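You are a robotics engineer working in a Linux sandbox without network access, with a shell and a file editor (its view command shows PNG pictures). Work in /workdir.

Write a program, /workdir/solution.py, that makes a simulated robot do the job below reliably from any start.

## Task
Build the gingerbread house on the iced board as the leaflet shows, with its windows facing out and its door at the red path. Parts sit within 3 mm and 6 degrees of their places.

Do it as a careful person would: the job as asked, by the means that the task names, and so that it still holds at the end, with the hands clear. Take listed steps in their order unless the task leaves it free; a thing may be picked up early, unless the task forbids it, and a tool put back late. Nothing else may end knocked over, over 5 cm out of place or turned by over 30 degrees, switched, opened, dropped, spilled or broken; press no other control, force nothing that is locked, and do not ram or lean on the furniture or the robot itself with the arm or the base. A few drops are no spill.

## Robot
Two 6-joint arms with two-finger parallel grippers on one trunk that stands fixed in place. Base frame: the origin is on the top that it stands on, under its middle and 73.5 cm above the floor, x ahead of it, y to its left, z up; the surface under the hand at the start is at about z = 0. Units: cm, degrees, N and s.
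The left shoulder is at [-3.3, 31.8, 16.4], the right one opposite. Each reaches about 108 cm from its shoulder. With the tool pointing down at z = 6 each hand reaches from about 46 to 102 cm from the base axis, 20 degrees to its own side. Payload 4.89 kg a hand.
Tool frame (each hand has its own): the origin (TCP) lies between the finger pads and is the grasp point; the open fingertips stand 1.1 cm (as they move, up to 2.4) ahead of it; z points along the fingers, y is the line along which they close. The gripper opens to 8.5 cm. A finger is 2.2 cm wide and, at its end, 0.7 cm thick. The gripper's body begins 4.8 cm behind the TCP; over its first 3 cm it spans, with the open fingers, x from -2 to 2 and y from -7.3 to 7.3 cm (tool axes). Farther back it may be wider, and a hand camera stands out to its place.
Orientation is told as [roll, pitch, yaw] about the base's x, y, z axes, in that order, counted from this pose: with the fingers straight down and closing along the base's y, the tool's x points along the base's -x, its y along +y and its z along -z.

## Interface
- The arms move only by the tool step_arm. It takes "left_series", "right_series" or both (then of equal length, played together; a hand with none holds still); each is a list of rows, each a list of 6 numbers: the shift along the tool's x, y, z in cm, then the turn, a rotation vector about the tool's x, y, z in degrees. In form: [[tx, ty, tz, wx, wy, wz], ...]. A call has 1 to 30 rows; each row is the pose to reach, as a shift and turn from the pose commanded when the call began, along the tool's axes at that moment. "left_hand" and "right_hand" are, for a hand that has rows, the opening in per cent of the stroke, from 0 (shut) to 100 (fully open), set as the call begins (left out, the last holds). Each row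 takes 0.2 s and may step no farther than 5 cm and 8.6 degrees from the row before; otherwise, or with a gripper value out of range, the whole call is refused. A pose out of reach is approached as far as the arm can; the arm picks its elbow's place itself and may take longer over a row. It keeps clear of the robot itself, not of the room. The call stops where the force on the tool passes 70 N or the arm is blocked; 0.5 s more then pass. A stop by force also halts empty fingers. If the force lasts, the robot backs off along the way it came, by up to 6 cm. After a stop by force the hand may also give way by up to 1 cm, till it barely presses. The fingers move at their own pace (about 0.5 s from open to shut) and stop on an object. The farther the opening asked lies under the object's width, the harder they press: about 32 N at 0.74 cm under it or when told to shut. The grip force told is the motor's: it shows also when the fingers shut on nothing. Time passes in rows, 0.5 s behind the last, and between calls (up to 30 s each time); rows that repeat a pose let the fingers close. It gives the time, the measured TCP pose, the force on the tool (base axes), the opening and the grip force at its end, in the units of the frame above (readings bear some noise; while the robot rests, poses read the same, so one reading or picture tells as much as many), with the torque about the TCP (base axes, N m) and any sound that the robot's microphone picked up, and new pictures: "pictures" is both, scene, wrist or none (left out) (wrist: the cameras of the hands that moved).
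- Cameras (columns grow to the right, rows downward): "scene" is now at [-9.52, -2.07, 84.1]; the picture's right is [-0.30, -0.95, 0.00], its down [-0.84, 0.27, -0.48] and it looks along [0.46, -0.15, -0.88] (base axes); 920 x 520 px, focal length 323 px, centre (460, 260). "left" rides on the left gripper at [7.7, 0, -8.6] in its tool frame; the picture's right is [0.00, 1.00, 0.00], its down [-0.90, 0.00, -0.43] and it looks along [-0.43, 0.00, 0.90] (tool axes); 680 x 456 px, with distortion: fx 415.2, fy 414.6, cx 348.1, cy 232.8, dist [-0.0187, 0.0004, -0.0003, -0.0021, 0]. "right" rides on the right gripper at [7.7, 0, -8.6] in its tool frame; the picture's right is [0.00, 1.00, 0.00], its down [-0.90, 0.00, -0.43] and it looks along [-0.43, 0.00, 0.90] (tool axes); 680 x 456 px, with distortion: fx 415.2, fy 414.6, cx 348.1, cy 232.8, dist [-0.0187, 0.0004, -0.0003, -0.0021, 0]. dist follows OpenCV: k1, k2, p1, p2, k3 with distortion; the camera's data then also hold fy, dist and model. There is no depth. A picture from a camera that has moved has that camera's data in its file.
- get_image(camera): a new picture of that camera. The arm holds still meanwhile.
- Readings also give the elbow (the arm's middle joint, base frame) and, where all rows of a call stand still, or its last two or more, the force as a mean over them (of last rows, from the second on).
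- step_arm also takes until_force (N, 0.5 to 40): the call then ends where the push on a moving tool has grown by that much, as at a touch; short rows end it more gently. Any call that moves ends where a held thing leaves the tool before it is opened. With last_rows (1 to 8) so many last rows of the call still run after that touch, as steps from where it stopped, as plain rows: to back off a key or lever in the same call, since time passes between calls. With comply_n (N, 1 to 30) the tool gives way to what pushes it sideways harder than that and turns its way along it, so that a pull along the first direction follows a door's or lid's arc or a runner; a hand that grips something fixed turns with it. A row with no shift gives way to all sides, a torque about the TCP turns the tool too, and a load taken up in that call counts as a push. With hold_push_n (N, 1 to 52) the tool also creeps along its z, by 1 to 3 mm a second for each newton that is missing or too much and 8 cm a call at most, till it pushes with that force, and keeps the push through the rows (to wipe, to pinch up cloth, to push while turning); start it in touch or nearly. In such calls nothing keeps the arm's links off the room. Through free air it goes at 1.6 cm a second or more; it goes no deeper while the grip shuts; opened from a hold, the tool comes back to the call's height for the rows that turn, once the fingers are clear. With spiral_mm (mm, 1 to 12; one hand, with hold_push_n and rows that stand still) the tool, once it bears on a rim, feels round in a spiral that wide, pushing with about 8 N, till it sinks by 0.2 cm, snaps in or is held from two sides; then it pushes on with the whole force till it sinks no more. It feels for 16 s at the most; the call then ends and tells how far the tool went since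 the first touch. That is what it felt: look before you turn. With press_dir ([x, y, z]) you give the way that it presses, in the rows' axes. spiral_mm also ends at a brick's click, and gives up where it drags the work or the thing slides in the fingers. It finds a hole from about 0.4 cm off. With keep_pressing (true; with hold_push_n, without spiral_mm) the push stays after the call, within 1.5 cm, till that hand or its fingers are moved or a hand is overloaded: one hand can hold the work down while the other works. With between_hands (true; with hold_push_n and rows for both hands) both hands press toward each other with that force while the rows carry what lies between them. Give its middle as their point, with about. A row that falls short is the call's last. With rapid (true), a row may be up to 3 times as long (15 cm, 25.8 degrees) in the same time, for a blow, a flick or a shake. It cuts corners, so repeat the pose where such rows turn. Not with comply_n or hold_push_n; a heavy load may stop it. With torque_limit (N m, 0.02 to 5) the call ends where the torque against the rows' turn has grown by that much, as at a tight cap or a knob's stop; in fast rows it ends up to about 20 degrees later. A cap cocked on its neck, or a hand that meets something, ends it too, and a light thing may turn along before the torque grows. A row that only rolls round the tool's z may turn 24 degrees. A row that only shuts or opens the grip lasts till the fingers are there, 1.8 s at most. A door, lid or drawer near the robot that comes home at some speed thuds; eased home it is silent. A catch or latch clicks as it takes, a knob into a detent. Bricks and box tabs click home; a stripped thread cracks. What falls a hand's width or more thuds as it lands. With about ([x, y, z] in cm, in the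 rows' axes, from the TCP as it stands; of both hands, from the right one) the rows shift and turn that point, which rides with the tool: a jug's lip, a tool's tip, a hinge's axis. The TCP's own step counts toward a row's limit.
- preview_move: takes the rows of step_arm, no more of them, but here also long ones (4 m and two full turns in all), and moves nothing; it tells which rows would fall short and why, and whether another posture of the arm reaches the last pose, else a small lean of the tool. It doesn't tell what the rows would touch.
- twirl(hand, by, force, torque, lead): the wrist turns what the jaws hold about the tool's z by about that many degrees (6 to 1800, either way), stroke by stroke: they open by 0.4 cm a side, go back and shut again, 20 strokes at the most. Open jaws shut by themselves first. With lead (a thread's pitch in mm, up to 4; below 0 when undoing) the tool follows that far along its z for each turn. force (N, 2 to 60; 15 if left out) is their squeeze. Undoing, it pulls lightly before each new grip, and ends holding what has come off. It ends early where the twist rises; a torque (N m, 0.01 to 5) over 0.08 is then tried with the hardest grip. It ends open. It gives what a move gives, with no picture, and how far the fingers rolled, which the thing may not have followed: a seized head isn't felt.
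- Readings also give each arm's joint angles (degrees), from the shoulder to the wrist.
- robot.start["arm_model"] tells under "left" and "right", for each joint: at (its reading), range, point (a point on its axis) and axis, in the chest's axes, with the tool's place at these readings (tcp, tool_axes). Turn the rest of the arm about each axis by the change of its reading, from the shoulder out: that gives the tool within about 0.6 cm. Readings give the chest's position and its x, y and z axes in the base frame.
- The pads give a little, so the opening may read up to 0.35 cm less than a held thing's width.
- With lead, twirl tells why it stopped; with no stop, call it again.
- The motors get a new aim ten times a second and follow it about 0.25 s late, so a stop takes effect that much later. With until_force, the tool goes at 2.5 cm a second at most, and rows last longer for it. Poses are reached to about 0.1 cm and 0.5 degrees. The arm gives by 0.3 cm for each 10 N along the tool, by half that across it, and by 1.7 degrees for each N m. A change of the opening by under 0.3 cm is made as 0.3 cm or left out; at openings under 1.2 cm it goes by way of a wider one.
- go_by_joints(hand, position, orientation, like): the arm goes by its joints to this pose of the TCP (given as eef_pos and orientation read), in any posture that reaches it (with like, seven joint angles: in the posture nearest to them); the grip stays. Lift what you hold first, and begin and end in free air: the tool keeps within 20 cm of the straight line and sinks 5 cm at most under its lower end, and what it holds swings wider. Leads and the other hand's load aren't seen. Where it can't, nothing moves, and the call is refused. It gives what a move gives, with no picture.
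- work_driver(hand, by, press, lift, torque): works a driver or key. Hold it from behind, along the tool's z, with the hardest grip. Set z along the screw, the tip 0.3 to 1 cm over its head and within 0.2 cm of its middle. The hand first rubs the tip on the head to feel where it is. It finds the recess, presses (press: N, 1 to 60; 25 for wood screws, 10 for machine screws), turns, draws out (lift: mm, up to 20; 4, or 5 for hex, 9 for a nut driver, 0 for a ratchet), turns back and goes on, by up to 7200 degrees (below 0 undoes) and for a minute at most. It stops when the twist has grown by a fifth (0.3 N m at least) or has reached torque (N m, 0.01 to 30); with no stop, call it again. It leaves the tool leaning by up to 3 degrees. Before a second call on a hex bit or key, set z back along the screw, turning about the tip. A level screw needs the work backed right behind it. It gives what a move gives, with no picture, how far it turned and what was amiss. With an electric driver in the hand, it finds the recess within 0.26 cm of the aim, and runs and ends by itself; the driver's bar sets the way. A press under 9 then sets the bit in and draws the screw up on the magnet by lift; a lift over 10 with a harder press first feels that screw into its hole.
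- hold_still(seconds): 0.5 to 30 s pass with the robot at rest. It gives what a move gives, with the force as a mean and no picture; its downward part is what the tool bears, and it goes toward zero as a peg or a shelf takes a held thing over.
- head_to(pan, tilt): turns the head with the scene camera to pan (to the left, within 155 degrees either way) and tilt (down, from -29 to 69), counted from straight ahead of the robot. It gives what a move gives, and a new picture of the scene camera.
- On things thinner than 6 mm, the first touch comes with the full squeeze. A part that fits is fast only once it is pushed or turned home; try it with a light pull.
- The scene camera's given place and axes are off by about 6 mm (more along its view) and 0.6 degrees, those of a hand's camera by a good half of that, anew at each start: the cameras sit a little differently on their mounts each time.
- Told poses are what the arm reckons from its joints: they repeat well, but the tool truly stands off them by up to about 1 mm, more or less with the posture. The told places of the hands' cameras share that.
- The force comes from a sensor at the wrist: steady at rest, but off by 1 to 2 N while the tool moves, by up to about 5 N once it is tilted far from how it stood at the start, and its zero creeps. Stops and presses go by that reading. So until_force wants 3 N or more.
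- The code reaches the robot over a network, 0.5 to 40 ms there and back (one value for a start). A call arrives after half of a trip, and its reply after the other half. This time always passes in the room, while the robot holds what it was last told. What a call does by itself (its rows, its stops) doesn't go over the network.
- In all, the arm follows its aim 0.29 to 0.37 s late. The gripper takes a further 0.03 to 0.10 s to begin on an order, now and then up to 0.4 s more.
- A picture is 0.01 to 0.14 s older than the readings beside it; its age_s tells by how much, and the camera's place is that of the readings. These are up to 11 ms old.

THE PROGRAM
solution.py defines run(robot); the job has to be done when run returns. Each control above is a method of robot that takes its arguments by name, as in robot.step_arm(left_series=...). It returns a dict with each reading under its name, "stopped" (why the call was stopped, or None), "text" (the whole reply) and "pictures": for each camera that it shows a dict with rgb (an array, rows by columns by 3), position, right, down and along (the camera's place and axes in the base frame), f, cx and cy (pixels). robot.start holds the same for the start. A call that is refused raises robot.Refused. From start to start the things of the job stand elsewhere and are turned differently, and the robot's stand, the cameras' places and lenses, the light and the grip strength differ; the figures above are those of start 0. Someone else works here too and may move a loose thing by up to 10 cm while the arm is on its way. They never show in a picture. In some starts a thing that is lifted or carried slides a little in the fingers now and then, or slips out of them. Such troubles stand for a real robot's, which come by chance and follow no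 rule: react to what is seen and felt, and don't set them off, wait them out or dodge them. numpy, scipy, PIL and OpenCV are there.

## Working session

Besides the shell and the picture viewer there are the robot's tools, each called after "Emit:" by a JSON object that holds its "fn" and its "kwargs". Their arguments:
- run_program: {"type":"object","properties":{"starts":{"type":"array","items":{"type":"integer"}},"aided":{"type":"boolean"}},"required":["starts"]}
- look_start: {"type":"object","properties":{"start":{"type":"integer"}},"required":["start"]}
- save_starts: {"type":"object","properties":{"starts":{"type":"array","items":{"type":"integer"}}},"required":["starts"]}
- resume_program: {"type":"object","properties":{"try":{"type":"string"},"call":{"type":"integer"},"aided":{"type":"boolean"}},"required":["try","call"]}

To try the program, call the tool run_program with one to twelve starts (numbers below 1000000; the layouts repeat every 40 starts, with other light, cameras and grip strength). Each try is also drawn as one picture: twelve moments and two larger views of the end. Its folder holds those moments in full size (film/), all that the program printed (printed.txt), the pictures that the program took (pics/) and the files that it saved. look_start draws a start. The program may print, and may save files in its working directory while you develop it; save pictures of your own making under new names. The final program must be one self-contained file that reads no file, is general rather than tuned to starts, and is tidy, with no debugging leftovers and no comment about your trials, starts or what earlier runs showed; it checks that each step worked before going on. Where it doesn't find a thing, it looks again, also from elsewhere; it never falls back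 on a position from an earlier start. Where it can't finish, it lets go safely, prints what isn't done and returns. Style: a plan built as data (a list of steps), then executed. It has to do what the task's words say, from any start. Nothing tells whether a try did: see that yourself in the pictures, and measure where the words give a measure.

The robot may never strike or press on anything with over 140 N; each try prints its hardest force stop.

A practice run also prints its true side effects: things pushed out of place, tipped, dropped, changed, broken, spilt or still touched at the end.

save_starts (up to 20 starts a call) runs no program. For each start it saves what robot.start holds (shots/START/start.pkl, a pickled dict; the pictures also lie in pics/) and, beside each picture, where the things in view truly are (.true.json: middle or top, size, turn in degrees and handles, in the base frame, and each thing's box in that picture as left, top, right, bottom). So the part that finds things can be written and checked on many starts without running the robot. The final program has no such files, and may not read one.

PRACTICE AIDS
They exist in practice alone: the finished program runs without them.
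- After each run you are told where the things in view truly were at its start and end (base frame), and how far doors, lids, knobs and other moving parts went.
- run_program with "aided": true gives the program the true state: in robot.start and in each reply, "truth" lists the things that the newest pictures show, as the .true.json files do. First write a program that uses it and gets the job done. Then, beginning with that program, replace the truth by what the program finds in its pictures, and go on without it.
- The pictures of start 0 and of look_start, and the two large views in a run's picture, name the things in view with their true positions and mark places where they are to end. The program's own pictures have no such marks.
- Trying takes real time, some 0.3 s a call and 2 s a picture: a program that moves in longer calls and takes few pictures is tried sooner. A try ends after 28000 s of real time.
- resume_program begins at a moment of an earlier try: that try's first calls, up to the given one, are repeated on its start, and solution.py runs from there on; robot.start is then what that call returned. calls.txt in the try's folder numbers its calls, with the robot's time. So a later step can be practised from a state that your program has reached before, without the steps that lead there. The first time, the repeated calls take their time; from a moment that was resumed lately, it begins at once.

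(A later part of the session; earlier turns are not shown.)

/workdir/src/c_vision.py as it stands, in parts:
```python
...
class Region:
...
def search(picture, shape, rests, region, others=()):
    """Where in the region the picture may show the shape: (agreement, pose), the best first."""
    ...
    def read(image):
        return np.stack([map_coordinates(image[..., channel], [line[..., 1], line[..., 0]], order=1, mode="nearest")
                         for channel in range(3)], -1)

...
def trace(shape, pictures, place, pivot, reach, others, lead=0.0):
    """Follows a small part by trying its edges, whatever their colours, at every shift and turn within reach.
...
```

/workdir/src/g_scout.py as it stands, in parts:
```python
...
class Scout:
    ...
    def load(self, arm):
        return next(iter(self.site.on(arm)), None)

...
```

View /tmp/r.png

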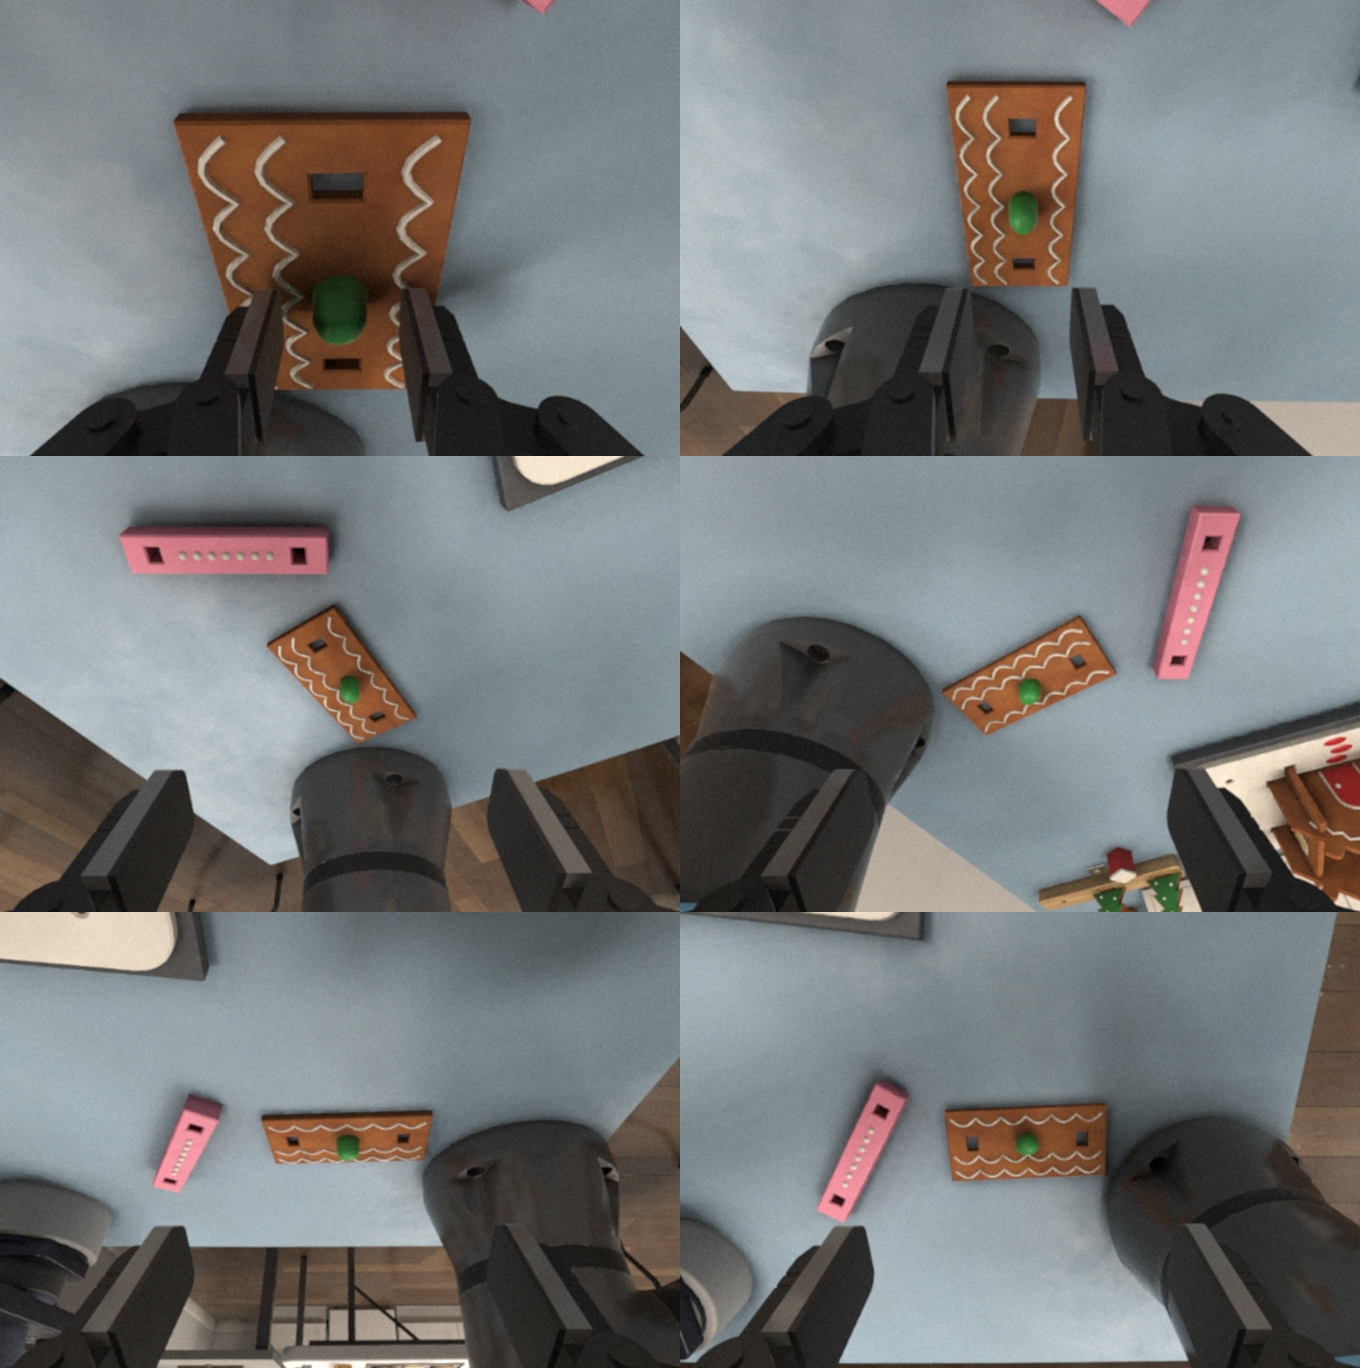

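```bash
cd /workdir && cat > /tmp/k.py <<'EOF'
import glob,re,collections,numpy as np
rows=[]
for f in sorted(glob.glob('/workdir/runs/0[345]*/trace.txt')):
    L=open(f).read().split('\n')
    for i,l in enumerate(L):
        m=re.search(r'take (\w+) roof grasp1.64<(.*?) h(.*?) t(.*?)>',l)
        if not m: continue
        seq=[]
        for k in L[i+1:i+40]:
            if re.search(r'take +->|SETBACK|let_go',k): break
            g=re.search(r'\. \w+ w ([\d.]+) f ([\d.]+) F (\[.*?\]) z ([\d.]+) (.*)',k)
            if g and float(g.group(1))<1.8: seq.append((float(g.group(1)),float(g.group(2)),'L' if 'left the' in g.group(5) else '',float(g.group(4))))
        if seq: rows.append((f.split('/')[-2],m.group(1),float(m.group(3)),float(m.group(4)),seq))
print(len(rows))
for r in rows:
    if any(s[2] for s in r[4]) or max(s[1] for s in r[4])>11: print(r)
first=np.array([(r[2],r[3],r[4][0][0],r[4][0][1],r[4][-1][1],len(r[4]),r[4][0][3]) for r in rows])
print(np.percentile(first[:,2:],[0,5,25,50,75,95,100],axis=0).round(2))
for h in sorted(set(first[:,0])):
    for t in sorted(set(first[:,1])):
        s=first[(first[:,0]==h)&(first[:,1]==t)]
        if len(s): print(h,t,len(s),s[:,2].mean().round(2),np.percentile(s[:,3],[0,50,100]),s[:,4].max())
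EOF
python /tmp/k.py; grep -l "broken" runs/*/printed.txt runs/*/*.txt 2>/dev/null | head; ls runs/053_start245; grep -n "grasp1.64" -A16 runs/053_start245/trace.txt | grep " w 1\." | head -3
```

```text
170
('034_start13', 'left', -90.0, 0.0, [(1.6, 6.5, '', 3.06), (1.33, 0.0, 'L', 6.08)])
('037_start72', 'left', -90.0, 0.0, [(1.56, 11.7, '', 3.12)])
('038_start39', 'right', 90.0, 15.0, [(1.55, 7.0, '', 3.43), (1.32, 0.1, 'L', 6.42)])
('039_start38', 'left', 30.0, 0.0, [(1.59, 14.6, '', 9.41)])
('048_start46', 'right', -30.0, 15.0, [(1.52, 44.3, '', 3.34), (1.52, 9.5, 'L', 4.15)])
('048_start56', 'left', 90.0, 0.0, [(1.65, 3.5, '', 3.11), (1.59, 6.6, '', 3.11), (1.25, 0.1, 'L', 6.16)])
('048_start56', 'left', 105.0, 0.0, [(1.59, 5.6, '', 3.14), (1.39, 0.1, 'L', 6.13)])
('053_start245', 'left', -90.0, 15.0, [(1.44, 0.2, 'L', 3.46), (1.37, 0.6, 'L', 3.45), (1.32, 2.8, 'L', 3.45), (1.27, 2.7, 'L', 3.45)])
[[ 1.39  0.    0.    1.    2.98]
 [ 1.55  3.5   4.5   1.    3.07]
 [ 1.58  4.5   5.2   1.    3.15]
 [ 1.6   5.5   6.1   1.    3.22]
 [ 1.6   7.18  7.4   2.    3.37]
 [ 1.61  9.41  9.41  2.    5.57]
 [ 1.65 44.3  14.6   4.   26.12]]
-165.0 30.0 1 1.56 [6.3 6.3 6.3] 6.3
-150.0 15.0 1 1.56 [5.6 5.6 5.6] 5.6
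-105.0 15.0 8 1.57 [4.  4.6 9.5] 9.5
-90.0 0.0 39 1.6 [ 3.1  5.5 11.7] 11.7
-90.0 15.0 15 1.57 [0.2 6.4 9.3] 9.3
-90.0 30.0 5 1.55 [0.  4.5 9.2] 9.2
-75.0 0.0 2 1.6 [4.4 5.3 6.2] 6.8
-75.0 15.0 1 1.56 [3.8 3.8 3.8] 5.3
-60.0 0.0 1 1.59 [6.4 6.4 6.4] 6.4
-30.0 15.0 4 1.55 [ 5.5   7.05 44.3 ] 9.5
30.0 0.0 1 1.59 [14.6 14.6 14.6] 14.6
60.0 15.0 1 1.56 [7.1 7.1 7.1] 7.1
75.0 0.0 3 1.6 [4.2 4.7 4.8] 7.1
90.0 0.0 58 1.6 [ 3.5  5.8 11. ] 11.0
90.0 15.0 11 1.58 [3.5 4.9 8. ] 8.0
90.0 30.0 7 1.59 [3.1 4.9 7.2] 7.2
105.0 0.0 3 1.6 [3.3 5.6 6.7] 6.7
105.0 30.0 2 1.58 [2.5  3.95 5.4 ] 6.3
120.0 30.0 3 1.58 [3.6 4.5 4.9] 7.4
135.0 0.0 1 1.55 [10.4 10.4 10.4] 10.4
150.0 15.0 1 1.6 [5. 5. 5.] 5.0
165.0 30.0 2 1.56 [7.4 7.7 8. ] 8.0
calls.txt
film
film.png
log.pkl
pics
printed.txt
solution.py
trace.txt
405-    [191 544s]   . left w 1.61 f 7.9 F [-0.1, 0.5, -0.1] z 3.19  
463-    [218 616s]   . left w 1.44 f 0.2 F [0.1, 0.2, 0.0] z 3.46 stopped in row 2 (left hand): the held thing left the tool; the comman 
```

```bash
cd /workdir && n=$(grep -n "f 44.3" runs/048_start46/trace.txt | head -1 | cut -d: -f1); sed -n "$((n-22)),$((n+12))p" runs/048_start46/trace.txt | cut -c1-220; echo; for f in runs/04[5-9]*/trace.txt runs/05*/trace.txt; do grep -HE " f ([2-9][0-9]|1[5-9])\.[0-9] " $f | awk '!s[$1 int($6*2)]++' | cut -c1-170 | head -4; done | head -60
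```

```text
      [214 636s] measure () roof -> (<40.71,-13.61,8.06 h88.9 t39.8> 0.89) 
      [214 636s] measure () roof -> (<40.70,-13.61,8.06 h88.9 t39.8> 0.95) 
    [214 636s] sits ( ) roof -> True 
    [214 636s] NOTED roof <40.74,-13.60,8.10 h88.8 t39.9> left roof (array([ 0.04, -0.01, -0.05]), 89.0, 40)
[214 636s] do right roof
  [214 636s] clear_hands 
  [214 636s] choose right roof -> (Move(2.82 right roof <22.11,-28.81,0.01 h-137.9 t0.0> grasp1.64<-0.61,0.17,3.40 h-30.0 t15.0> to roof<40.59,-20.32,8.09 h-91.4 t40.1>)) cpu1.1
  [214 636s] take right roof grasp1.64<-0.61,0.17,3.40 h-30.0 t15.0>
    [217 646s]   . right w 3.64 f 0.1 F [-1.0, -1.9, 1.6] z 16.53  
    [218 649s] sight  roof
      [218 649s] measure () roof -> (<22.26,-28.75,0.02 h-137.5 t0.1> 0.97) 
    [218 649s] sight  -> True 
    [219 652s]   . right w 3.64 f 0.1 F [-0.7, 0.3, 0.3] z 6.85  
    [219 652s] sight  roof
      [219 652s] measure () roof -> (<22.24,-28.74,-0.01 h-137.7 t0.1> 1.00) 
    [219 652s] sight  -> True 
    [220 656s]   . right w 3.64 f 0.0 F [-0.3, 0.5, 0.1] z 3.47  
    [220 656s] sight  roof
      [220 656s] measure () roof -> (<22.28,-28.74,0.00 h-137.6 t0.2> 1.00) 
    [220 656s] sight  -> True 
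    [221 656s]   . right w 3.64 f 0.2 F [-0.5, -0.2, 0.5] z 3.34  
    [222 658s]   . right w 2.04 f 0.0 F [-0.3, -0.6, 0.6] z 3.34  
    [223 659s]   . right w 1.52 f 44.3 F [-0.3, -0.1, 0.5] z 3.34  
    [224 660s]   . right w 1.52 f 9.5 F [-0.6, 0.1, -0.7] z 4.15 stopped in row 2 (right hand): the held thing left the tool; the comma 
    [224 660s]   TRUE held off (tool) [-0.08  0.    0.2 ] yaw -138.0 tilt 0 vs <22.28,-28.71,0.81 h-137.6 t0.1>
  [224 660s] take  -> True 
  [224 660s] deliver right roof roof<40.59,-20.32,8.09 h-91.4 t40.1>
    [224 660s] set_in right roof roof<40.59,-20.32,8.09 h-91.4 t40.1>
      [224 660s] hover right roof roof<40.59,-20.32,8.09 h-91.4 t40.1>
        [225 661s]   . right w 1.4 f 0.1 F [-0.7, 0.5, 0.1] z 11.51 stopped in row 3 (right hand): the held thing left the tool; the comma 
        [225 661s]   TRUE held off (tool) [-0.09  0.41  8.44] yaw -138.0 tilt 0 vs <24.47,-28.61,8.17 h-137.6 t0.2>
      [225 661s] SETBACK in hover the right arm was stopped on its way
[225 661s] do right roof
  [225 661s] clear_hands 
  [226 663s] retrieve roof

runs/047_start32/trace.txt:    [47 198s]   . left w 0.53 f 21.5 F [-0.6, 0.3, 0.1] z 6.63  
runs/047_start33/trace.txt:    [91 285s]   . right w 0.48 f 30.6 F [-0.6, 0.3, 0.6] z 8.91  
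runs/047_start35/trace.txt:    [34 127s]   . right w 0.48 f 31.0 F [-0.1, 0.1, 0.5] z 6.58  
runs/047_start37/trace.txt:    [213 643s]   . right w 0.47 f 28.8 F [-0.1, -0.4, 1.0] z 6.36  
runs/047_start38/trace.txt:    [35 134s]   . right w 0.36 f 40.0 F [-1.7, 0.2, 0.9] z 6.63  
runs/048_start41/trace.txt:    [32 118s]   . right w 0.55 f 17.4 F [-0.4, -0.3, 0.0] z 6.63  
runs/048_start44/trace.txt:    [34 129s]   . right w 0.51 f 24.5 F [-0.6, -0.3, 0.0] z 6.67  
runs/048_start46/trace.txt:    [30 107s]   . right w 0.4 f 40.1 F [-0.3, 0.2, -0.3] z 6.7  
runs/048_start48/trace.txt:    [64 232s]   . right w 0.43 f 32.8 F [0.0, 0.0, 0.4] z 6.51  
runs/048_start50/trace.txt:    [212 619s]   . right w 0.52 f 28.8 F [0.0, -0.4, 0.7] z 6.28  
runs/048_start51/trace.txt:    [36 140s]   . right w 0.52 f 28.4 F [-0.2, 0.3, -0.1] z 6.66  
runs/048_start53/trace.txt:    [34 130s]   . right w 0.52 f 23.6 F [-1.2, 0.1, 0.2] z 6.56  
runs/048_start56/trace.txt:    [320 969s]   . right w 0.55 f 24.2 F [-1.1, -0.2, 0.7] z 6.36  
runs/048_start60/trace.txt:    [61 209s]   . right w 0.4 f 38.8 F [-1.0, 0.0, 1.5] z 6.62  
runs/052_start205/trace.txt:    [275 862s]   . right w 2.29 f 15.5 F [1.8, -0.8, -0.2] z 3.0  
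runs/052_start207/trace.txt:    [120 362s]   . right w 0.44 f 33.2 F [0.3, 0.3, 0.0] z 6.61  
runs/052_start208/trace.txt:    [218 621s]   . right w 0.48 f 33.5 F [0.4, -0.2, 0.6] z 6.32  
runs/052_start209/trace.txt:    [36 138s]   . right w 0.48 f 29.1 F [-0.1, 0.0, 1.0] z 6.52  
runs/052_start212/trace.txt:    [34 127s]   . right w 0.48 f 28.4 F [0.4, -0.5, 0.2] z 6.6  
runs/052_start219/trace.txt:    [257 789s]   . right w 0.48 f 35.9 F [0.4, 0.1, -0.1] z 6.4  
runs/052_start220/trace.txt:    [30 114s]   . right w 0.48 f 28.2 F [-0.5, 0.3, 0.6] z 6.53  
runs/052_start231/trace.txt:    [188 656s]   . right w 0.49 f 31.1 F [-0.3, -0.2, -1.3] z 7.42  
runs/052_start232/trace.txt:    [212 626s]   . right w 0.52 f 25.9 F [-1.1, -0.2, 0.9] z 6.34  
runs/052_start239/trace.txt:    [62 197s]   . right w 0.48 f 24.5 F [0.0, -0.4, -0.9] z 6.54  
runs/053_start207/trace.txt:    [66 262s]   . right w 0.44 f 33.4 F [0.0, 0.2, -0.3] z 6.63  
runs/053_start231/trace.txt:    [240 652s]   . right w 0.49 f 30.9 F [1.1, 0.0, -0.6] z 6.35  
runs/053_start245/trace.txt:    [104 302s]   . left w 0.43 f 36.5 F [-0.1, -0.1, 0.3] z 7.88  
runs/053_start247/trace.txt:    [84 351s]   . right w 0.43 f 32.4 F [-0.7, -0.2, -0.7] z 6.55  
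runs/053_start248/trace.txt:    [235 733s]   . right w 0.56 f 23.7 F [-0.6, 0.2, -0.3] z 6.26  
runs/053_start249/trace.txt:    [130 404s]   . right w 0.53 f 23.4 F [0.6, -0.2, 0.7] z 8.85  
runs/053_start252/trace.txt:    [33 127s]   . right w 0.53 f 26.4 F [-0.6, 0.0, 1.2] z 6.72  
runs/053_start264/trace.txt:    [211 613s]   . right w 0.44 f 39.6 F [-0.5, -0.1, 0.8] z 6.35  
runs/053_start269/trace.txt:    [247 682s]   . right w 0.51 f 33.5 F [0.0, -0.3, 0.5] z 6.43  
runs/053_start271/trace.txt:    [255 711s]   . right w 0.52 f 24.4 F [1.6, -0.6, 0.9] z 6.36  
runs/053_start279/trace.txt:    [219 606s]   . right w 0.48 f 34.6 F [0.4, -0.2, 0.1] z 6.35  
```

```bash
cd /workdir && cat > /tmp/k2.py <<'EOF'
import glob,re,collections,numpy as np
D=collections.defaultdict(list)
for f in sorted(glob.glob('/workdir/runs/0[345]*/trace.txt')):
    L=open(f).read().split('\n')
    for i,l in enumerate(L):
        m=re.search(r'take (\w+) (\w+) grasp([\d.]+)<(.*?) h(.*?) t(.*?)>',l)
        if not m: continue
        seq=[]
        for k in L[i+1:i+60]:
            if re.search(r'take +->|SETBACK|let_go|TRUE held',k): break
            g=re.search(r'\. \w+ w ([\d.]+) f ([\d.]+) F (\[.*?\]) z ([\d.]+) (.*)',k)
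            if g and float(g.group(1))<float(m.group(3))+0.25: seq.append((float(g.group(1)),float(g.group(2)),'L' if 'left the' in g.group(5) else ''))
        if seq: D[m.group(2),m.group(3)].append((f.split('/')[-2],seq))
for k,v in D.items():
    mx=np.array([max(s[1] for s in q) for _,q in v])
    print(k,len(v),np.percentile(mx,[0,25,50,75,95,100]).round(1),[(n,q) for n,q in v if max(s[1] for s in q)>16 or q[0][2]][:4])
EOF
python /tmp/k2.py; ls dev | tr '\n' ' '
```

```text
('wall', '0.6') 186 [ 0.1  4.5  6.   8.  34.6 41. ] [('034_start13', [(0.48, 32.3, '')]), ('034_start15', [(0.48, 32.3, '')]), ('034_start3', [(0.45, 33.0, '')]), ('034_start7', [(0.47, 32.6, '')])]
('gable', '0.6') 160 [ 3.3  4.8  5.9  6.7  7.9 41. ] [('047_start33', [(0.48, 30.6, '')]), ('047_start38', [(0.45, 41.0, '')]), ('052_start207', [(0.41, 32.4, '')]), ('052_start239', [(0.51, 24.8, '')])]
('roof', '1.64') 170 [ 0.1  5.3  6.2  7.4  9.4 44.3] [('048_start46', [(1.52, 44.3, ''), (1.52, 9.5, 'L')]), ('053_start245', [(1.44, 0.2, 'L'), (1.37, 0.6, 'L'), (1.32, 2.8, 'L'), (1.27, 2.7, 'L')])]
('wafer', '2.2') 76 [1.2 1.5 1.9 2.2 2.7 3.2] []
('chimney', '2.0') 80 [0.1 1.8 2.3 2.8 3.7 5.2] [('037_start47', [(1.9, 0.7, 'L'), (1.9, 1.2, '')]), ('037_start79', [(1.85, 0.1, 'L'), (1.85, 0.0, '')]), ('038_start12', [(1.93, 1.0, 'L'), (1.89, 2.2, '')]), ('039_start12', [(1.93, 0.9, 'L'), (1.93, 2.9, '')])]
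('tree', '0.6') 135 [ 3.3  5.1  7.1 24.3 35.4 42.8] [('034_start13', [(0.51, 33.3, '')]), ('035_start0', [(0.48, 30.2, '')]), ('035_start22', [(0.53, 31.0, '')]), ('037_start43', [(0.43, 39.1, '')])]
('lollipop', '2.2') 99 [ 0.   9.9 11.2 14.4 18.1 20.5] [('037_start43', [(2.2, 18.9, '')]), ('037_start55', [(2.24, 18.9, '')]), ('039_start36', [(2.23, 17.8, '')]), ('047_start38', [(2.07, 18.0, '')])]
('wall', '6.0') 17 [1.5 3.2 5.  6.1 7.4 8.5] [('036_start42', [(5.88, 2.6, 'L'), (5.85, 4.0, ''), (5.71, 5.4, ''), (5.32, 1.1, '')]), ('036_start54', [(5.88, 3.1, 'L'), (5.85, 2.7, ''), (5.8, 4.6, ''), (5.4, 1.8, '')]), ('036_start54', [(5.88, 2.7, 'L'), (5.88, 3.6, ''), (5.77, 6.1, '')])]
('lollipop', '0.44') 15 [ 7.  13.7 22.5 30.2 34.8 35.5] [('037_start49', [(0.44, 34.5, '')]), ('037_start72', [(0.44, 33.9, '')]), ('039_start18', [(0.48, 17.4, '')]), ('039_start29', [(0.45, 35.5, '')])]
('roof', '0.6') 2 [ 3.4 12.8 22.1 31.4 38.9 40.8] [('039_start38', [(0.36, 40.8, '')])]
('gable', '1.2') 2 [3.9 4.4 5.  5.5 5.9 6. ] []
('roof', '6.8') 11 [0.  0.  0.1 0.1 2.4 4.7] []
att.py bm.py cal0.py capfit.py drop.py e1.py e2.py e3.py e4.py e5.py e6.py ed.py ev.py flat.py flip.py geo.py gev.py gr.py gsee.py gset.pkl gset.py gst.py h12.py k0.py lib.py lk.py meas1.py measure.py mini.py mk.sh mkd.sh mont.py ng.py ng1.py pev.py plan.py prev.py pset.pkl pset.py seat.py see.py show.py slips.py st.py t1.py t2.py t3.py t4.py t5.py t6.py t7.py t8.py t9.py tail.py tail_prev.py th.py tones.py top.py topple.py tr.sh tw.py why.py zoom.py 
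```

```bash
cd /workdir && cat > /tmp/k3.py <<'EOF'
import glob,pickle,numpy as np,os
out=[]
for f in sorted(glob.glob('/workdir/runs/05[23]*/log.pkl'))+glob.glob('/workdir/runs/048_start46/log.pkl'):
    L=pickle.load(open(f,'rb')); name=f.split('/')[-2]
    for i,e in enumerate(L):
        s=e['side']
        if not s or i<3 or 'take' not in e['stack'] or 'let_go' in e['stack'] or s+'_hand' not in e['args']: continue
        ask=e['args'][s+'_hand']*.0848; p=L[i-1]
        if s+'_hand' not in p['args'] or p['side']!=s or e['stack'][-1]!='take': continue
        pa=p['args'][s+'_hand']*.0848
        if pa-ask>1.0 or pa-ask<0.3: continue
        g=lambda e,k:e['state'][s+'_'+k]
        out.append((name,e['call'],s,round(pa,2),g(p,'grip_width'),round(ask,2),g(e,'grip_width'),g(e,'finger_force'),round(p['state']['clock']-L[i-2]['state']['clock'],1),round(e['state']['clock']-p['state']['clock'],1),[ (g(x,'grip_width'),g(x,'finger_force')) for x in L[i+1:i+4]],g(e,'orientation')))
pickle.dump(out,open('/tmp/k3.pkl','wb'))
for o in out:
    if o[7]>20 or o[0] in('053_start245','053_start252') and o[5]<1.5: print(*o)
EOF
python /tmp/k3.py | cut -c1-170
```

```text
052_start207 120 right 1.3 1.37 0.46 0.44 33.2 1.2 1.5 [(0.44, 33.2), (0.44, 33.5), (0.44, 33.6)] [0.2, 15.3, -89.8]
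052_start207 303 right 1.3 1.29 0.46 0.41 32.4 1.2 1.5 [(0.41, 32.8), (0.41, 33.0), (0.41, 32.7)] [-0.4, 0.4, 89.6]
052_start207 443 right 1.3 1.26 0.46 0.48 34.4 1.2 1.4 [(0.48, 35.0), (0.48, 34.1), (0.48, 34.0)] [0.3, -0.1, -90.2]
052_start208 218 right 1.3 1.34 0.46 0.48 33.5 1.3 1.5 [(0.48, 34.1), (0.48, 33.8), (0.48, 33.4)] [0.0, -0.3, -89.9]
052_start209 36 right 1.3 1.28 0.46 0.48 29.1 1.3 1.4 [(0.48, 29.4), (0.48, 29.2), (0.48, 28.6)] [-0.1, 14.9, 90.3]
052_start209 210 right 1.3 1.24 0.46 0.52 30.1 1.3 1.5 [(0.52, 30.2), (0.52, 30.2), (0.52, 30.3)] [0.0, 0.1, 90.1]
052_start209 271 right 1.3 1.32 0.3 0.44 28.5 1.3 1.3 [(0.44, 28.5), (0.44, 28.3), (0.44, 29.0)] [-0.1, -1.5, -69.2]
052_start212 34 right 1.3 1.23 0.46 0.48 28.4 1.4 1.5 [(0.48, 28.3), (0.48, 28.1), (0.48, 28.9)] [-0.5, -0.5, 90.6]
052_start219 257 right 1.3 1.24 0.46 0.48 35.9 1.3 1.5 [(0.48, 34.8), (0.48, 35.8), (0.48, 34.8)] [0.1, 0.4, -90.4]
052_start220 30 right 1.3 1.25 0.46 0.48 28.2 1.2 1.5 [(0.48, 28.1), (0.48, 28.0), (0.48, 28.5)] [-0.1, -0.6, 90.2]
052_start220 215 right 1.3 1.25 0.46 0.53 28.7 1.3 1.4 [(0.53, 29.2), (0.53, 29.1), (0.53, 28.9)] [0.5, -0.3, -90.4]
052_start231 188 right 1.3 1.25 0.46 0.49 31.1 1.3 1.4 [(0.49, 30.5), (0.49, 30.9), (0.49, 31.4)] [15.7, -0.1, 0.4]
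052_start231 218 right 1.3 1.28 0.46 0.49 30.9 1.2 1.0 [(0.49, 31.4), (0.49, 31.0), (0.49, 31.4)] [16.1, -0.3, 0.2]
052_start232 212 right 1.3 1.23 0.46 0.52 25.9 1.3 1.4 [(0.52, 26.5), (0.52, 27.0), (0.52, 26.6)] [0.2, -0.2, -89.5]
052_start232 260 right 1.3 1.27 0.3 0.48 24.2 1.2 1.2 [(0.48, 24.6), (0.44, 24.7), (0.44, 24.5)] [-0.2, -6.6, -86.2]
052_start239 62 right 1.3 1.31 0.46 0.48 24.5 1.2 1.5 [(0.48, 23.8), (0.48, 24.5), (0.48, 24.0)] [0.4, 14.6, -89.9]
052_start239 144 right 1.3 1.28 0.46 0.51 24.8 1.3 1.5 [(0.51, 24.8), (0.51, 24.9), (0.51, 24.2)] [-0.1, 1.6, -90.9]
052_start239 213 right 1.3 1.31 0.46 0.48 24.0 1.2 1.5 [(0.48, 23.6), (0.48, 24.2), (0.48, 24.5)] [26.2, 1.5, 179.0]
053_start207 66 right 1.3 1.37 0.46 0.44 33.4 1.2 1.4 [(0.44, 33.8), (0.44, 33.6), (0.44, 33.3)] [0.6, 14.9, -90.0]
053_start207 207 right 1.3 1.26 0.46 0.44 33.2 1.3 1.4 [(0.41, 32.9), (0.41, 33.1), (0.41, 33.6)] [-0.4, -0.2, -89.8]
053_start207 325 right 1.3 1.26 0.46 0.48 34.5 1.2 1.4 [(0.48, 34.1), (0.48, 34.6), (0.48, 34.8)] [0.3, 0.4, -89.7]
053_start231 240 right 1.3 1.25 0.46 0.49 30.9 1.2 1.5 [(0.49, 31.0), (0.49, 30.9), (0.49, 30.4)] [0.0, 0.4, 89.8]
053_start245 33 right 1.3 1.27 0.46 0.55 6.5 1.2 1.3 [(0.55, 7.4), (0.55, 6.9), (0.55, 6.8)] [-0.3, 0.0, 90.5]
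053_start245 53 right 1.3 1.27 0.46 0.55 7.1 1.3 1.2 [(0.55, 7.2), (0.55, 7.2), (0.55, 7.0)] [-0.2, -15.1, 90.1]
053_start245 104 left 1.3 1.32 0.46 0.43 36.5 1.2 1.4 [(0.43, 36.7), (0.43, 36.3), (0.43, 36.6)] [-0.2, -3.7, 173.8]
053_start245 140 left 1.3 1.27 0.46 0.55 6.8 1.2 1.2 [(0.55, 7.1), (0.55, 6.3), (0.55, 6.6)] [-0.2, 0.8, -90.1]
053_start245 162 right 1.3 1.32 0.46 0.43 36.3 1.2 1.4 [(0.43, 36.3), (0.43, 36.1), (0.43, 36.3)] [0.1, -0.1, 89.9]
053_start245 191 left 2.04 2.04 1.42 1.61 7.9 1.2 1.4 [(1.61, 8.8), (1.61, 8.5), (1.61, 8.5)] [0.1, 0.2, 169.2]
053_start245 218 left 2.04 2.04 1.42 1.44 0.2 1.3 1.8 [(2.04, 0.0), (1.37, 0.6), (2.09, 0.0)] [-0.1, -15.4, -87.3]
053_start245 220 left 2.04 2.04 1.32 1.37 0.6 1.2 1.5 [(2.09, 0.0), (1.32, 2.8), (1.99, 0.1)] [-0.1, -15.4, -87.2]
053_start245 222 left 2.04 2.09 1.24 1.32 2.8 1.3 1.6 [(1.99, 0.1), (1.27, 2.7), (3.05, 0.2)] [-0.1, -15.4, -87.2]
053_start245 224 left 2.04 1.99 1.16 1.27 2.7 1.2 1.9 [(3.05, 0.2), (3.05, 0.1), (8.52, 0.0)] [-0.1, -15.4, -87.2]
053_start247 84 right 1.3 1.36 0.46 0.43 32.4 1.3 1.1 [(0.43, 32.3), (0.43, 32.2), (0.43, 31.8)] [0.7, 15.0, -89.6]
053_start247 233 right 1.3 1.27 0.46 0.53 34.1 1.3 1.1 [(0.48, 33.3), (0.48, 33.4), (0.48, 33.8)] [0.3, -0.2, -90.0]
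053_start248 235 right 1.3 1.28 0.46 0.56 23.7 1.3 1.6 [(0.56, 24.0), (0.56, 23.5), (0.56, 23.5)] [0.2, 0.5, 89.5]
053_start249 130 right 1.3 1.25 0.46 0.53 23.4 1.2 1.5 [(0.53, 23.7), (0.53, 24.1), (0.53, 22.9)] [0.0, 0.0, 89.2]
053_start249 339 right 1.3 1.32 0.3 0.43 22.5 1.3 1.6 [(0.43, 22.3), (0.43, 22.7), (0.43, 22.5)] [0.0, -0.5, -69.8]
053_start252 33 right 1.3 1.24 0.46 0.53 26.4 1.3 1.5 [(0.53, 3.1), (0.53, 2.8), (0.53, 3.4)] [-0.2, 0.1, 90.2]
053_start252 53 right 1.3 1.28 0.46 0.56 5.0 1.3 1.3 [(0.56, 4.6), (0.56, 4.4), (0.56, 4.9)] [0.3, 15.1, -89.6]
053_start252 73 right 1.3 1.28 0.46 0.56 5.3 1.2 1.4 [(0.56, 4.7), (0.56, 4.9), (0.56, 4.6)] [-0.3, -0.5, 90.1]
053_start252 95 right 1.3 1.28 0.46 0.56 5.3 1.3 1.3 [(0.56, 5.5), (0.56, 4.5), (0.56, 4.7)] [0.1, 0.1, -89.9]
053_start252 121 left 2.04 2.01 1.42 1.6 3.8 1.3 1.3 [(2.04, 0.0), (1.6, 8.3), (1.6, 9.0)] [-0.3, -0.1, -83.1]
053_start252 123 left 2.04 2.04 1.32 1.6 8.3 1.3 1.1 [(1.6, 9.0), (1.6, 9.4), (1.6, 8.6)] [-0.3, -0.1, -83.1]
053_start252 146 right 2.04 2.04 1.42 1.56 5.8 1.3 1.5 [(1.56, 6.7), (1.56, 5.6), (1.56, 6.0)] [0.2, 15.0, -29.3]
053_start252 226 right 1.3 1.28 0.46 0.59 6.1 1.3 1.3 [(0.59, 5.6), (0.59, 5.7), (0.59, 5.8)] [-0.1, 0.2, 90.1]
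053_start252 248 right 1.3 1.28 0.46 0.59 5.3 1.3 1.3 [(0.59, 5.2), (0.59, 5.8), (0.59, 5.9)] [-0.4, 0.3, 89.9]
053_start264 211 right 1.3 1.24 0.46 0.44 39.6 1.3 1.5 [(0.4, 39.5), (0.4, 40.3), (0.4, 39.6)] [0.0, 0.2, -90.0]
053_start269 247 right 1.3 1.36 0.46 0.51 33.5 1.2 1.4 [(0.51, 33.1), (0.51, 33.3), (0.51, 33.0)] [0.4, -0.3, -90.1]
053_start271 255 right 1.3 1.27 0.46 0.52 24.4 1.3 1.5 [(0.52, 25.0), (0.52, 24.2), (0.52, 24.5)] [-0.1, 0.0, 89.9]
053_start279 219 right 1.3 1.26 0.46 0.48 34.6 1.3 1.5 [(0.44, 33.8), (0.44, 34.5), (0.44, 34.1)] [0.2, 0.0, -89.6]
048_start46 30 right 1.3 1.32 0.46 0.4 40.1 1.3 1.4 [(0.4, 40.8), (0.4, 40.6), (0.4, 40.1)] [-0.6, 0.1, 90.0]
048_start46 103 right 1.3 1.32 0.46 0.4 41.0 1.2 1.4 [(0.36, 40.2), (0.36, 41.2), (0.36, 40.7)] [36.0, 0.2, 178.8]
048_start46 223 right 2.04 2.04 1.42 1.52 44.3 1.2 1.7 [(1.52, 9.5), (1.4, 0.1), (1.4, 0.1)] [-0.3, 15.6, 12.2]
048_start46 409 right 1.3 1.32 0.46 0.44 42.8 1.2 1.5 [(0.4, 41.4), (0.4, 42.0), (0.4, 42.1)] [-0.2, 0.5, 89.9]
```

```bash
cd /workdir && sed -n 214,220p runs/053_start245/calls.txt | cut -c1-200; cat > solution.py <<'EOF'
def run(robot):
    def grip(w):
        t = grip.t
        r = robot.step_arm(left_series=[[0.0] * 6] * 2, left_hand=100 * w / 8.48)
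        grip.t = r["clock"]
        return f"{w}:{r['left_grip_width']}/{r['left_finger_force']}/{r['clock']-t:.1f}{'L' if r['stopped'] else ''}"
    grip.t = robot.start["clock"]
    for i in range(4):
        print(grip(1.42), grip(2.04))
EOF
```

```text
214 608.6 s step_arm
215 612.3 s step_arm
216 613.2 s step_arm
217 614.5 s step_arm
218 616.3 s step_arm
219 617.5 s step_arm
220 619.0 s step_arm
```

Emit:
{"fn": "resume_program", "kwargs": {"try": "053_start245", "call": 217}}

```text
start 245: the program ran to its end; ended at 625 s after 8 calls; force stops 0; side effects: house roof1 broken; picture: runs/054_start245/film.png
truly, at the start (base frame, cm): iced stone board middle [35.4, -10.3, 1.1], turned -96.0 degrees; gingerbread wall middle [23.5, 11.5, 3.4], turned -90.0 degrees; gingerbread wall middle [29.5, 11.5, 3.4], turned -90.0 degrees; door gable middle [35.5, 11.5, 5.9], turned -90.0 degrees; window gable middle [41.5, 11.5, 6.6], turned -90.0 degrees; gingerbread roof middle [27.6, -35.1, 1.1], turned 80.0 degrees; gingerbread roof middle [11.4, -28.2, 1.1], turned -177.0 degrees; pink ridge wafer middle [10.9, -16.1, 0.8], turned -121.0 degrees; red chimney middle [38.5, -31.9, 1.5], turned 31.0 degrees; biscuit tree middle [43.5, -35.5, 3.7], turned -90.0 degrees; biscuit tree middle [43.5, -28.7, 3.7], turned -90.0 degrees; orange lollipop middle [55.0, -37.1, 1.2], turned -118.0 degrees; gingerbread leaflet middle [58.0, -11.9, 13.3], turned -91.0 degrees
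truly, at the end (base frame, cm): iced stone board middle [35.4, -10.3, 1.1], turned -96.0 degrees; window gable middle [39.3, -10.8, 7.6], turned 83.0 degrees; gingerbread roof middle [35.8, -6.3, 8.9], turned 84.0 degrees; gingerbread roof middle [11.5, -28.2, 1.1], turned -177.0 degrees; pink ridge wafer middle [10.9, -16.1, 0.8], turned -121.0 degrees; red chimney middle [38.5, -31.9, 1.5], turned 31.0 degrees; biscuit tree middle [43.5, -35.5, 3.7], turned -90.0 degrees; biscuit tree middle [43.5, -28.7, 3.7], turned -90.0 degrees; orange lollipop middle [55.0, -37.1, 1.2], turned -118.0 degrees
1.42:1.44/0.4/1.8L 2.04:2.04/0.2/1.2
1.42:1.49/0.8/1.3 2.04:2.09/0.1/1.2
1.42:1.49/0.6/1.2 2.04:2.09/0.1/1.2
1.42:1.44/2.2/1.3 2.04:2.04/0.1/1.2
```

```bash
cd /workdir && cat > /tmp/head.py <<'EOF'
import numpy as np
def run(robot):
    def grip(w, rows=None, **k):
        t = grip.t
        r = robot.step_arm(left_series=rows or [[0.0] * 6] * 2, left_hand=100 * w / 8.48, **k)
        grip.t = r["clock"]; grip.r = r
        return f"{r['left_grip_width']}/{r['left_finger_force']}/{r['clock']-t:.1f}{'L' if r['stopped'] else ''}"
    grip.t = robot.start["clock"]
EOF
cp /tmp/head.py solution.py; cat >> solution.py <<'EOF'
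    grip.t = robot.hold_still(seconds=0.5)["clock"]
    out = []
    for i in range(60):
        out.append(grip(1.42))
        if grip.r['left_finger_force'] < 1: break
        grip(2.04)
    print(*out)
EOF
```

```text
(no output)
```

Emit:
{"fn": "resume_program", "kwargs": {"try": "053_start245", "call": 217}}

```text
start 245: the program ran to its end; ended at 617 s after 2 calls; force stops 0; side effects: house roof1 broken; house roof1 is still touched; picture: runs/055_start245/film.png
truly, at the start (base frame, cm): iced stone board middle [35.4, -10.3, 1.1], turned -96.0 degrees; gingerbread wall middle [23.5, 11.5, 3.4], turned -90.0 degrees; gingerbread wall middle [29.5, 11.5, 3.4], turned -90.0 degrees; door gable middle [35.5, 11.5, 5.9], turned -90.0 degrees; window gable middle [41.5, 11.5, 6.6], turned -90.0 degrees; gingerbread roof middle [27.6, -35.1, 1.1], turned 80.0 degrees; gingerbread roof middle [11.4, -28.2, 1.1], turned -177.0 degrees; pink ridge wafer middle [10.9, -16.1, 0.8], turned -121.0 degrees; red chimney middle [38.5, -31.9, 1.5], turned 31.0 degrees; biscuit tree middle [43.5, -35.5, 3.7], turned -90.0 degrees; biscuit tree middle [43.5, -28.7, 3.7], turned -90.0 degrees; orange lollipop middle [55.0, -37.1, 1.2], turned -118.0 degrees; gingerbread leaflet middle [58.0, -11.9, 13.3], turned -91.0 degrees
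truly, at the end (base frame, cm): iced stone board middle [35.4, -10.3, 1.1], turned -96.0 degrees; window gable middle [39.3, -10.8, 7.6], turned 83.0 degrees; gingerbread roof middle [35.8, -6.3, 8.9], turned 84.0 degrees; gingerbread roof middle [11.5, -28.2, 1.1], turned -177.0 degrees; pink ridge wafer middle [10.9, -16.1, 0.8], turned -121.0 degrees; red chimney middle [38.5, -31.9, 1.5], turned 31.0 degrees; biscuit tree middle [43.5, -35.5, 3.7], turned -90.0 degrees; biscuit tree middle [43.5, -28.7, 3.7], turned -90.0 degrees; orange lollipop middle [55.0, -37.1, 1.2], turned -118.0 degrees
1.44/0.9/1.8L
```

```bash
cd /workdir && cp /tmp/head.py solution.py; cat >> solution.py <<'EOF'
    print(grip(2.6), grip(3.2), grip(2.6), grip(2.04))
    out = []
    for i in range(60):
        out.append(grip(1.42))
        if grip.r['left_finger_force'] < 1: break
        grip(2.04)
    print(*out)
EOF
```

```text
(no output)
```

Emit:
{"fn": "resume_program", "kwargs": {"try": "053_start245", "call": 217}}

```text
start 245: the program ran to its end; ended at 764 s after 124 calls; force stops 0; side effects: none; picture: runs/056_start245/film.png
truly, at the start (base frame, cm): iced stone board middle [35.4, -10.3, 1.1], turned -96.0 degrees; gingerbread wall middle [23.5, 11.5, 3.4], turned -90.0 degrees; gingerbread wall middle [29.5, 11.5, 3.4], turned -90.0 degrees; door gable middle [35.5, 11.5, 5.9], turned -90.0 degrees; window gable middle [41.5, 11.5, 6.6], turned -90.0 degrees; gingerbread roof middle [27.6, -35.1, 1.1], turned 80.0 degrees; gingerbread roof middle [11.4, -28.2, 1.1], turned -177.0 degrees; pink ridge wafer middle [10.9, -16.1, 0.8], turned -121.0 degrees; red chimney middle [38.5, -31.9, 1.5], turned 31.0 degrees; biscuit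 tree middle [43.5, -35.5, 3.7], turned -90.0 degrees; biscuit tree middle [43.5, -28.7, 3.7], turned -90.0 degrees; orange lollipop middle [55.0, -37.1, 1.2], turned -118.0 degrees; gingerbread leaflet middle [58.0, -11.9, 13.3], turned -91.0 degrees
truly, at the end (base frame, cm): iced stone board middle [35.4, -10.3, 1.1], turned -96.0 degrees; gingerbread wall middle [34.9, -13.9, 4.4], turned -6.0 degrees; window gable middle [39.3, -10.8, 7.6], turned 83.0 degrees; gingerbread roof middle [35.8, -6.3, 8.9], turned 84.0 degrees; gingerbread roof middle [11.4, -28.3, 1.1], turned -177.0 degrees; pink ridge wafer middle [10.9, -16.1, 0.8], turned -121.0 degrees; red chimney middle [38.5, -31.9, 1.5], turned 31.0 degrees; biscuit tree middle [43.5, -35.5, 3.7], turned -90.0 degrees; biscuit tree middle [43.5, -28.7, 3.7], turned -90.0 degrees; orange lollipop middle [55.0, -37.1, 1.2], turned -118.0 degrees
2.64/0.1/1.2 3.24/0.2/1.0 2.64/0.1/1.2 2.04/0.1/1.2
1.51/4.1/2.1 1.51/4.0/1.2 1.51/4.6/1.3 1.51/3.6/1.2 1.51/3.9/1.2 1.51/3.7/1.2 1.51/3.3/1.2 1.51/4.0/1.2 1.51/4.2/1.2 1.51/3.4/1.2 1.51/3.5/1.0 1.51/4.5/1.3 1.51/3.5/1.2 1.51/3.9/1.3 1.51/3.8/1.2 1.51/3.5/1.3 1.51/3.9/1.2 1.51/4.1/1.3 1.51/3.2/1.2 1.51/3.7/1.3 1.51/4.1/1.2 1.51/3.4/1.3 1.51/3.7/1.2 1.51/3.9/1.2 1.51/4.1/1.2 1.51/3.4/1.2 1.51/4.1/1.2 1.51/3.3/1.1 1.51/4.1/1.2 1.51/3.8/1.2 1.51/3.4/1.2 1.51/3.9/1.2 1.51/3.9/1.2 1.51/3.7/1.2 1.51/3.6/1.2 1.51/3.4/1.2 1.51/3.6/1.3 1.51/4.2/1.2 1.51/4.2/1.3 1.51/4.1/1.2 1.51/3.7/1.3 1.51/4.1/1.2 1.51/4.1/1.3 1.51/3.8/1.2 1.51/3.8/1.3 1.51/4.1/1.2 1.51/3.9/1.3 1.51/3.9/1.2 1.51/3.9/1.3 1.51/3.8/1.2 1.51/4.2/1.2 1.51/3.9/1.2 1.51/3.5/1.1 1.51/3.7/1.2 1.51/4.1/1.2 1.51/4.0/1.2 1.51/3.9/1.0 1.51/3.7/1.2 1.51/3.4/1.0 1.51/3.9/1.2
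```

```bash
cd /workdir && ls runs/*/log.pkl | wc -l; cat > /tmp/k4.py <<'EOF'
import glob,pickle,numpy as np,os
from scipy.spatial.transform import Rotation
out=[]
for f in sorted(glob.glob('/workdir/runs/0[345]*/log.pkl')):
    try: L=pickle.load(open(f,'rb'))
    except Exception: continue
    name=f.split('/')[-2]
    for i,e in enumerate(L):
        s=e['side']
        if not s or i<3 or e['stack'][-1:]!=['take'] or s+'_hand' not in e['args']: continue
        ask=e['args'][s+'_hand']*.0848; p=L[i-1]
        if s+'_hand' not in p['args'] or p['side']!=s: continue
        pa=p['args'][s+'_hand']*.0848
        if pa-ask>1.2 or pa-ask<0.3: continue
        g=lambda e,k:e['state'][s+'_'+k]
        first=s+'_hand' not in L[i-2]['args']
        R=Rotation.from_euler('xyz',g(e,'orientation'),degrees=True).as_matrix()
        out.append(dict(name=name,call=e['call'],side=s,pre=round(pa,2),ask=round(ask,2),w=g(e,'grip_width'),f=g(e,'finger_force'),dt=round(e['state']['clock']-p['state']['clock'],1),first=first,tilt=round(np.degrees(np.arccos(R[2,2]))),z=g(e,'eef_pos')[2],L=bool(e['state']['stopped']),F=g(e,'contact_force')))
pickle.dump(out,open('/tmp/k4.pkl','wb'))
EOF
python /tmp/k4.py; cat > /tmp/k5.py <<'EOF'
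import pickle,collections,numpy as np
O=pickle.load(open('/tmp/k4.pkl','rb'))
D=collections.defaultdict(list)
for o in O: D[o['pre'],o['ask'],o['first']].append(o)
for k in sorted(D):
    v=D[k]
    if len(v)>3: print(k,len(v),sorted(collections.Counter(o['dt'] for o in v).items()),'w',np.percentile([o['w'] for o in v],[0,50,100]))
print()
for o in O:
    if o['pre']==2.04 and (o['dt']>1.45 or o['w']<1.54): print(*o.values())
EOF
python /tmp/k5.py
```

```text
140/tmp/k4.py:18: RuntimeWarning: invalid value encountered in arccos
  out.append(dict(name=name,call=e['call'],side=s,pre=round(pa,2),ask=round(ask,2),w=g(e,'grip_width'),f=g(e,'finger_force'),dt=round(e['state']['clock']-p['state']['clock'],1),first=first,tilt=round(np.degrees(np.arccos(R[2,2]))),z=g(e,'eef_pos')[2],L=bool(e['state']['stopped']),F=g(e,'contact_force')))
Traceback (most recent call last):
  File "/tmp/k4.py", line 18, in <module>
    out.append(dict(name=name,call=e['call'],side=s,pre=round(pa,2),ask=round(ask,2),w=g(e,'grip_width'),f=g(e,'finger_force'),dt=round(e['state']['clock']-p['state']['clock'],1),first=first,tilt=round(np.degrees(np.arccos(R[2,2]))),z=g(e,'eef_pos')[2],L=bool(e['state']['stopped']),F=g(e,'contact_force')))
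                                                                                                                                                                                                    ~~~~~^^^^^^^^^^^^^^^^^^^^^^^^^^^^^^^
ValueError: cannot convert float NaN to integer
Traceback (most recent call last):
  File "/tmp/k5.py", line 2, in <module>
    O=pickle.load(open('/tmp/k4.pkl','rb'))
                  ~~~~^^^^^^^^^^^^^^^^^^^^
FileNotFoundError: [Errno 2] No such file or directory: '/tmp/k4.pkl'
```

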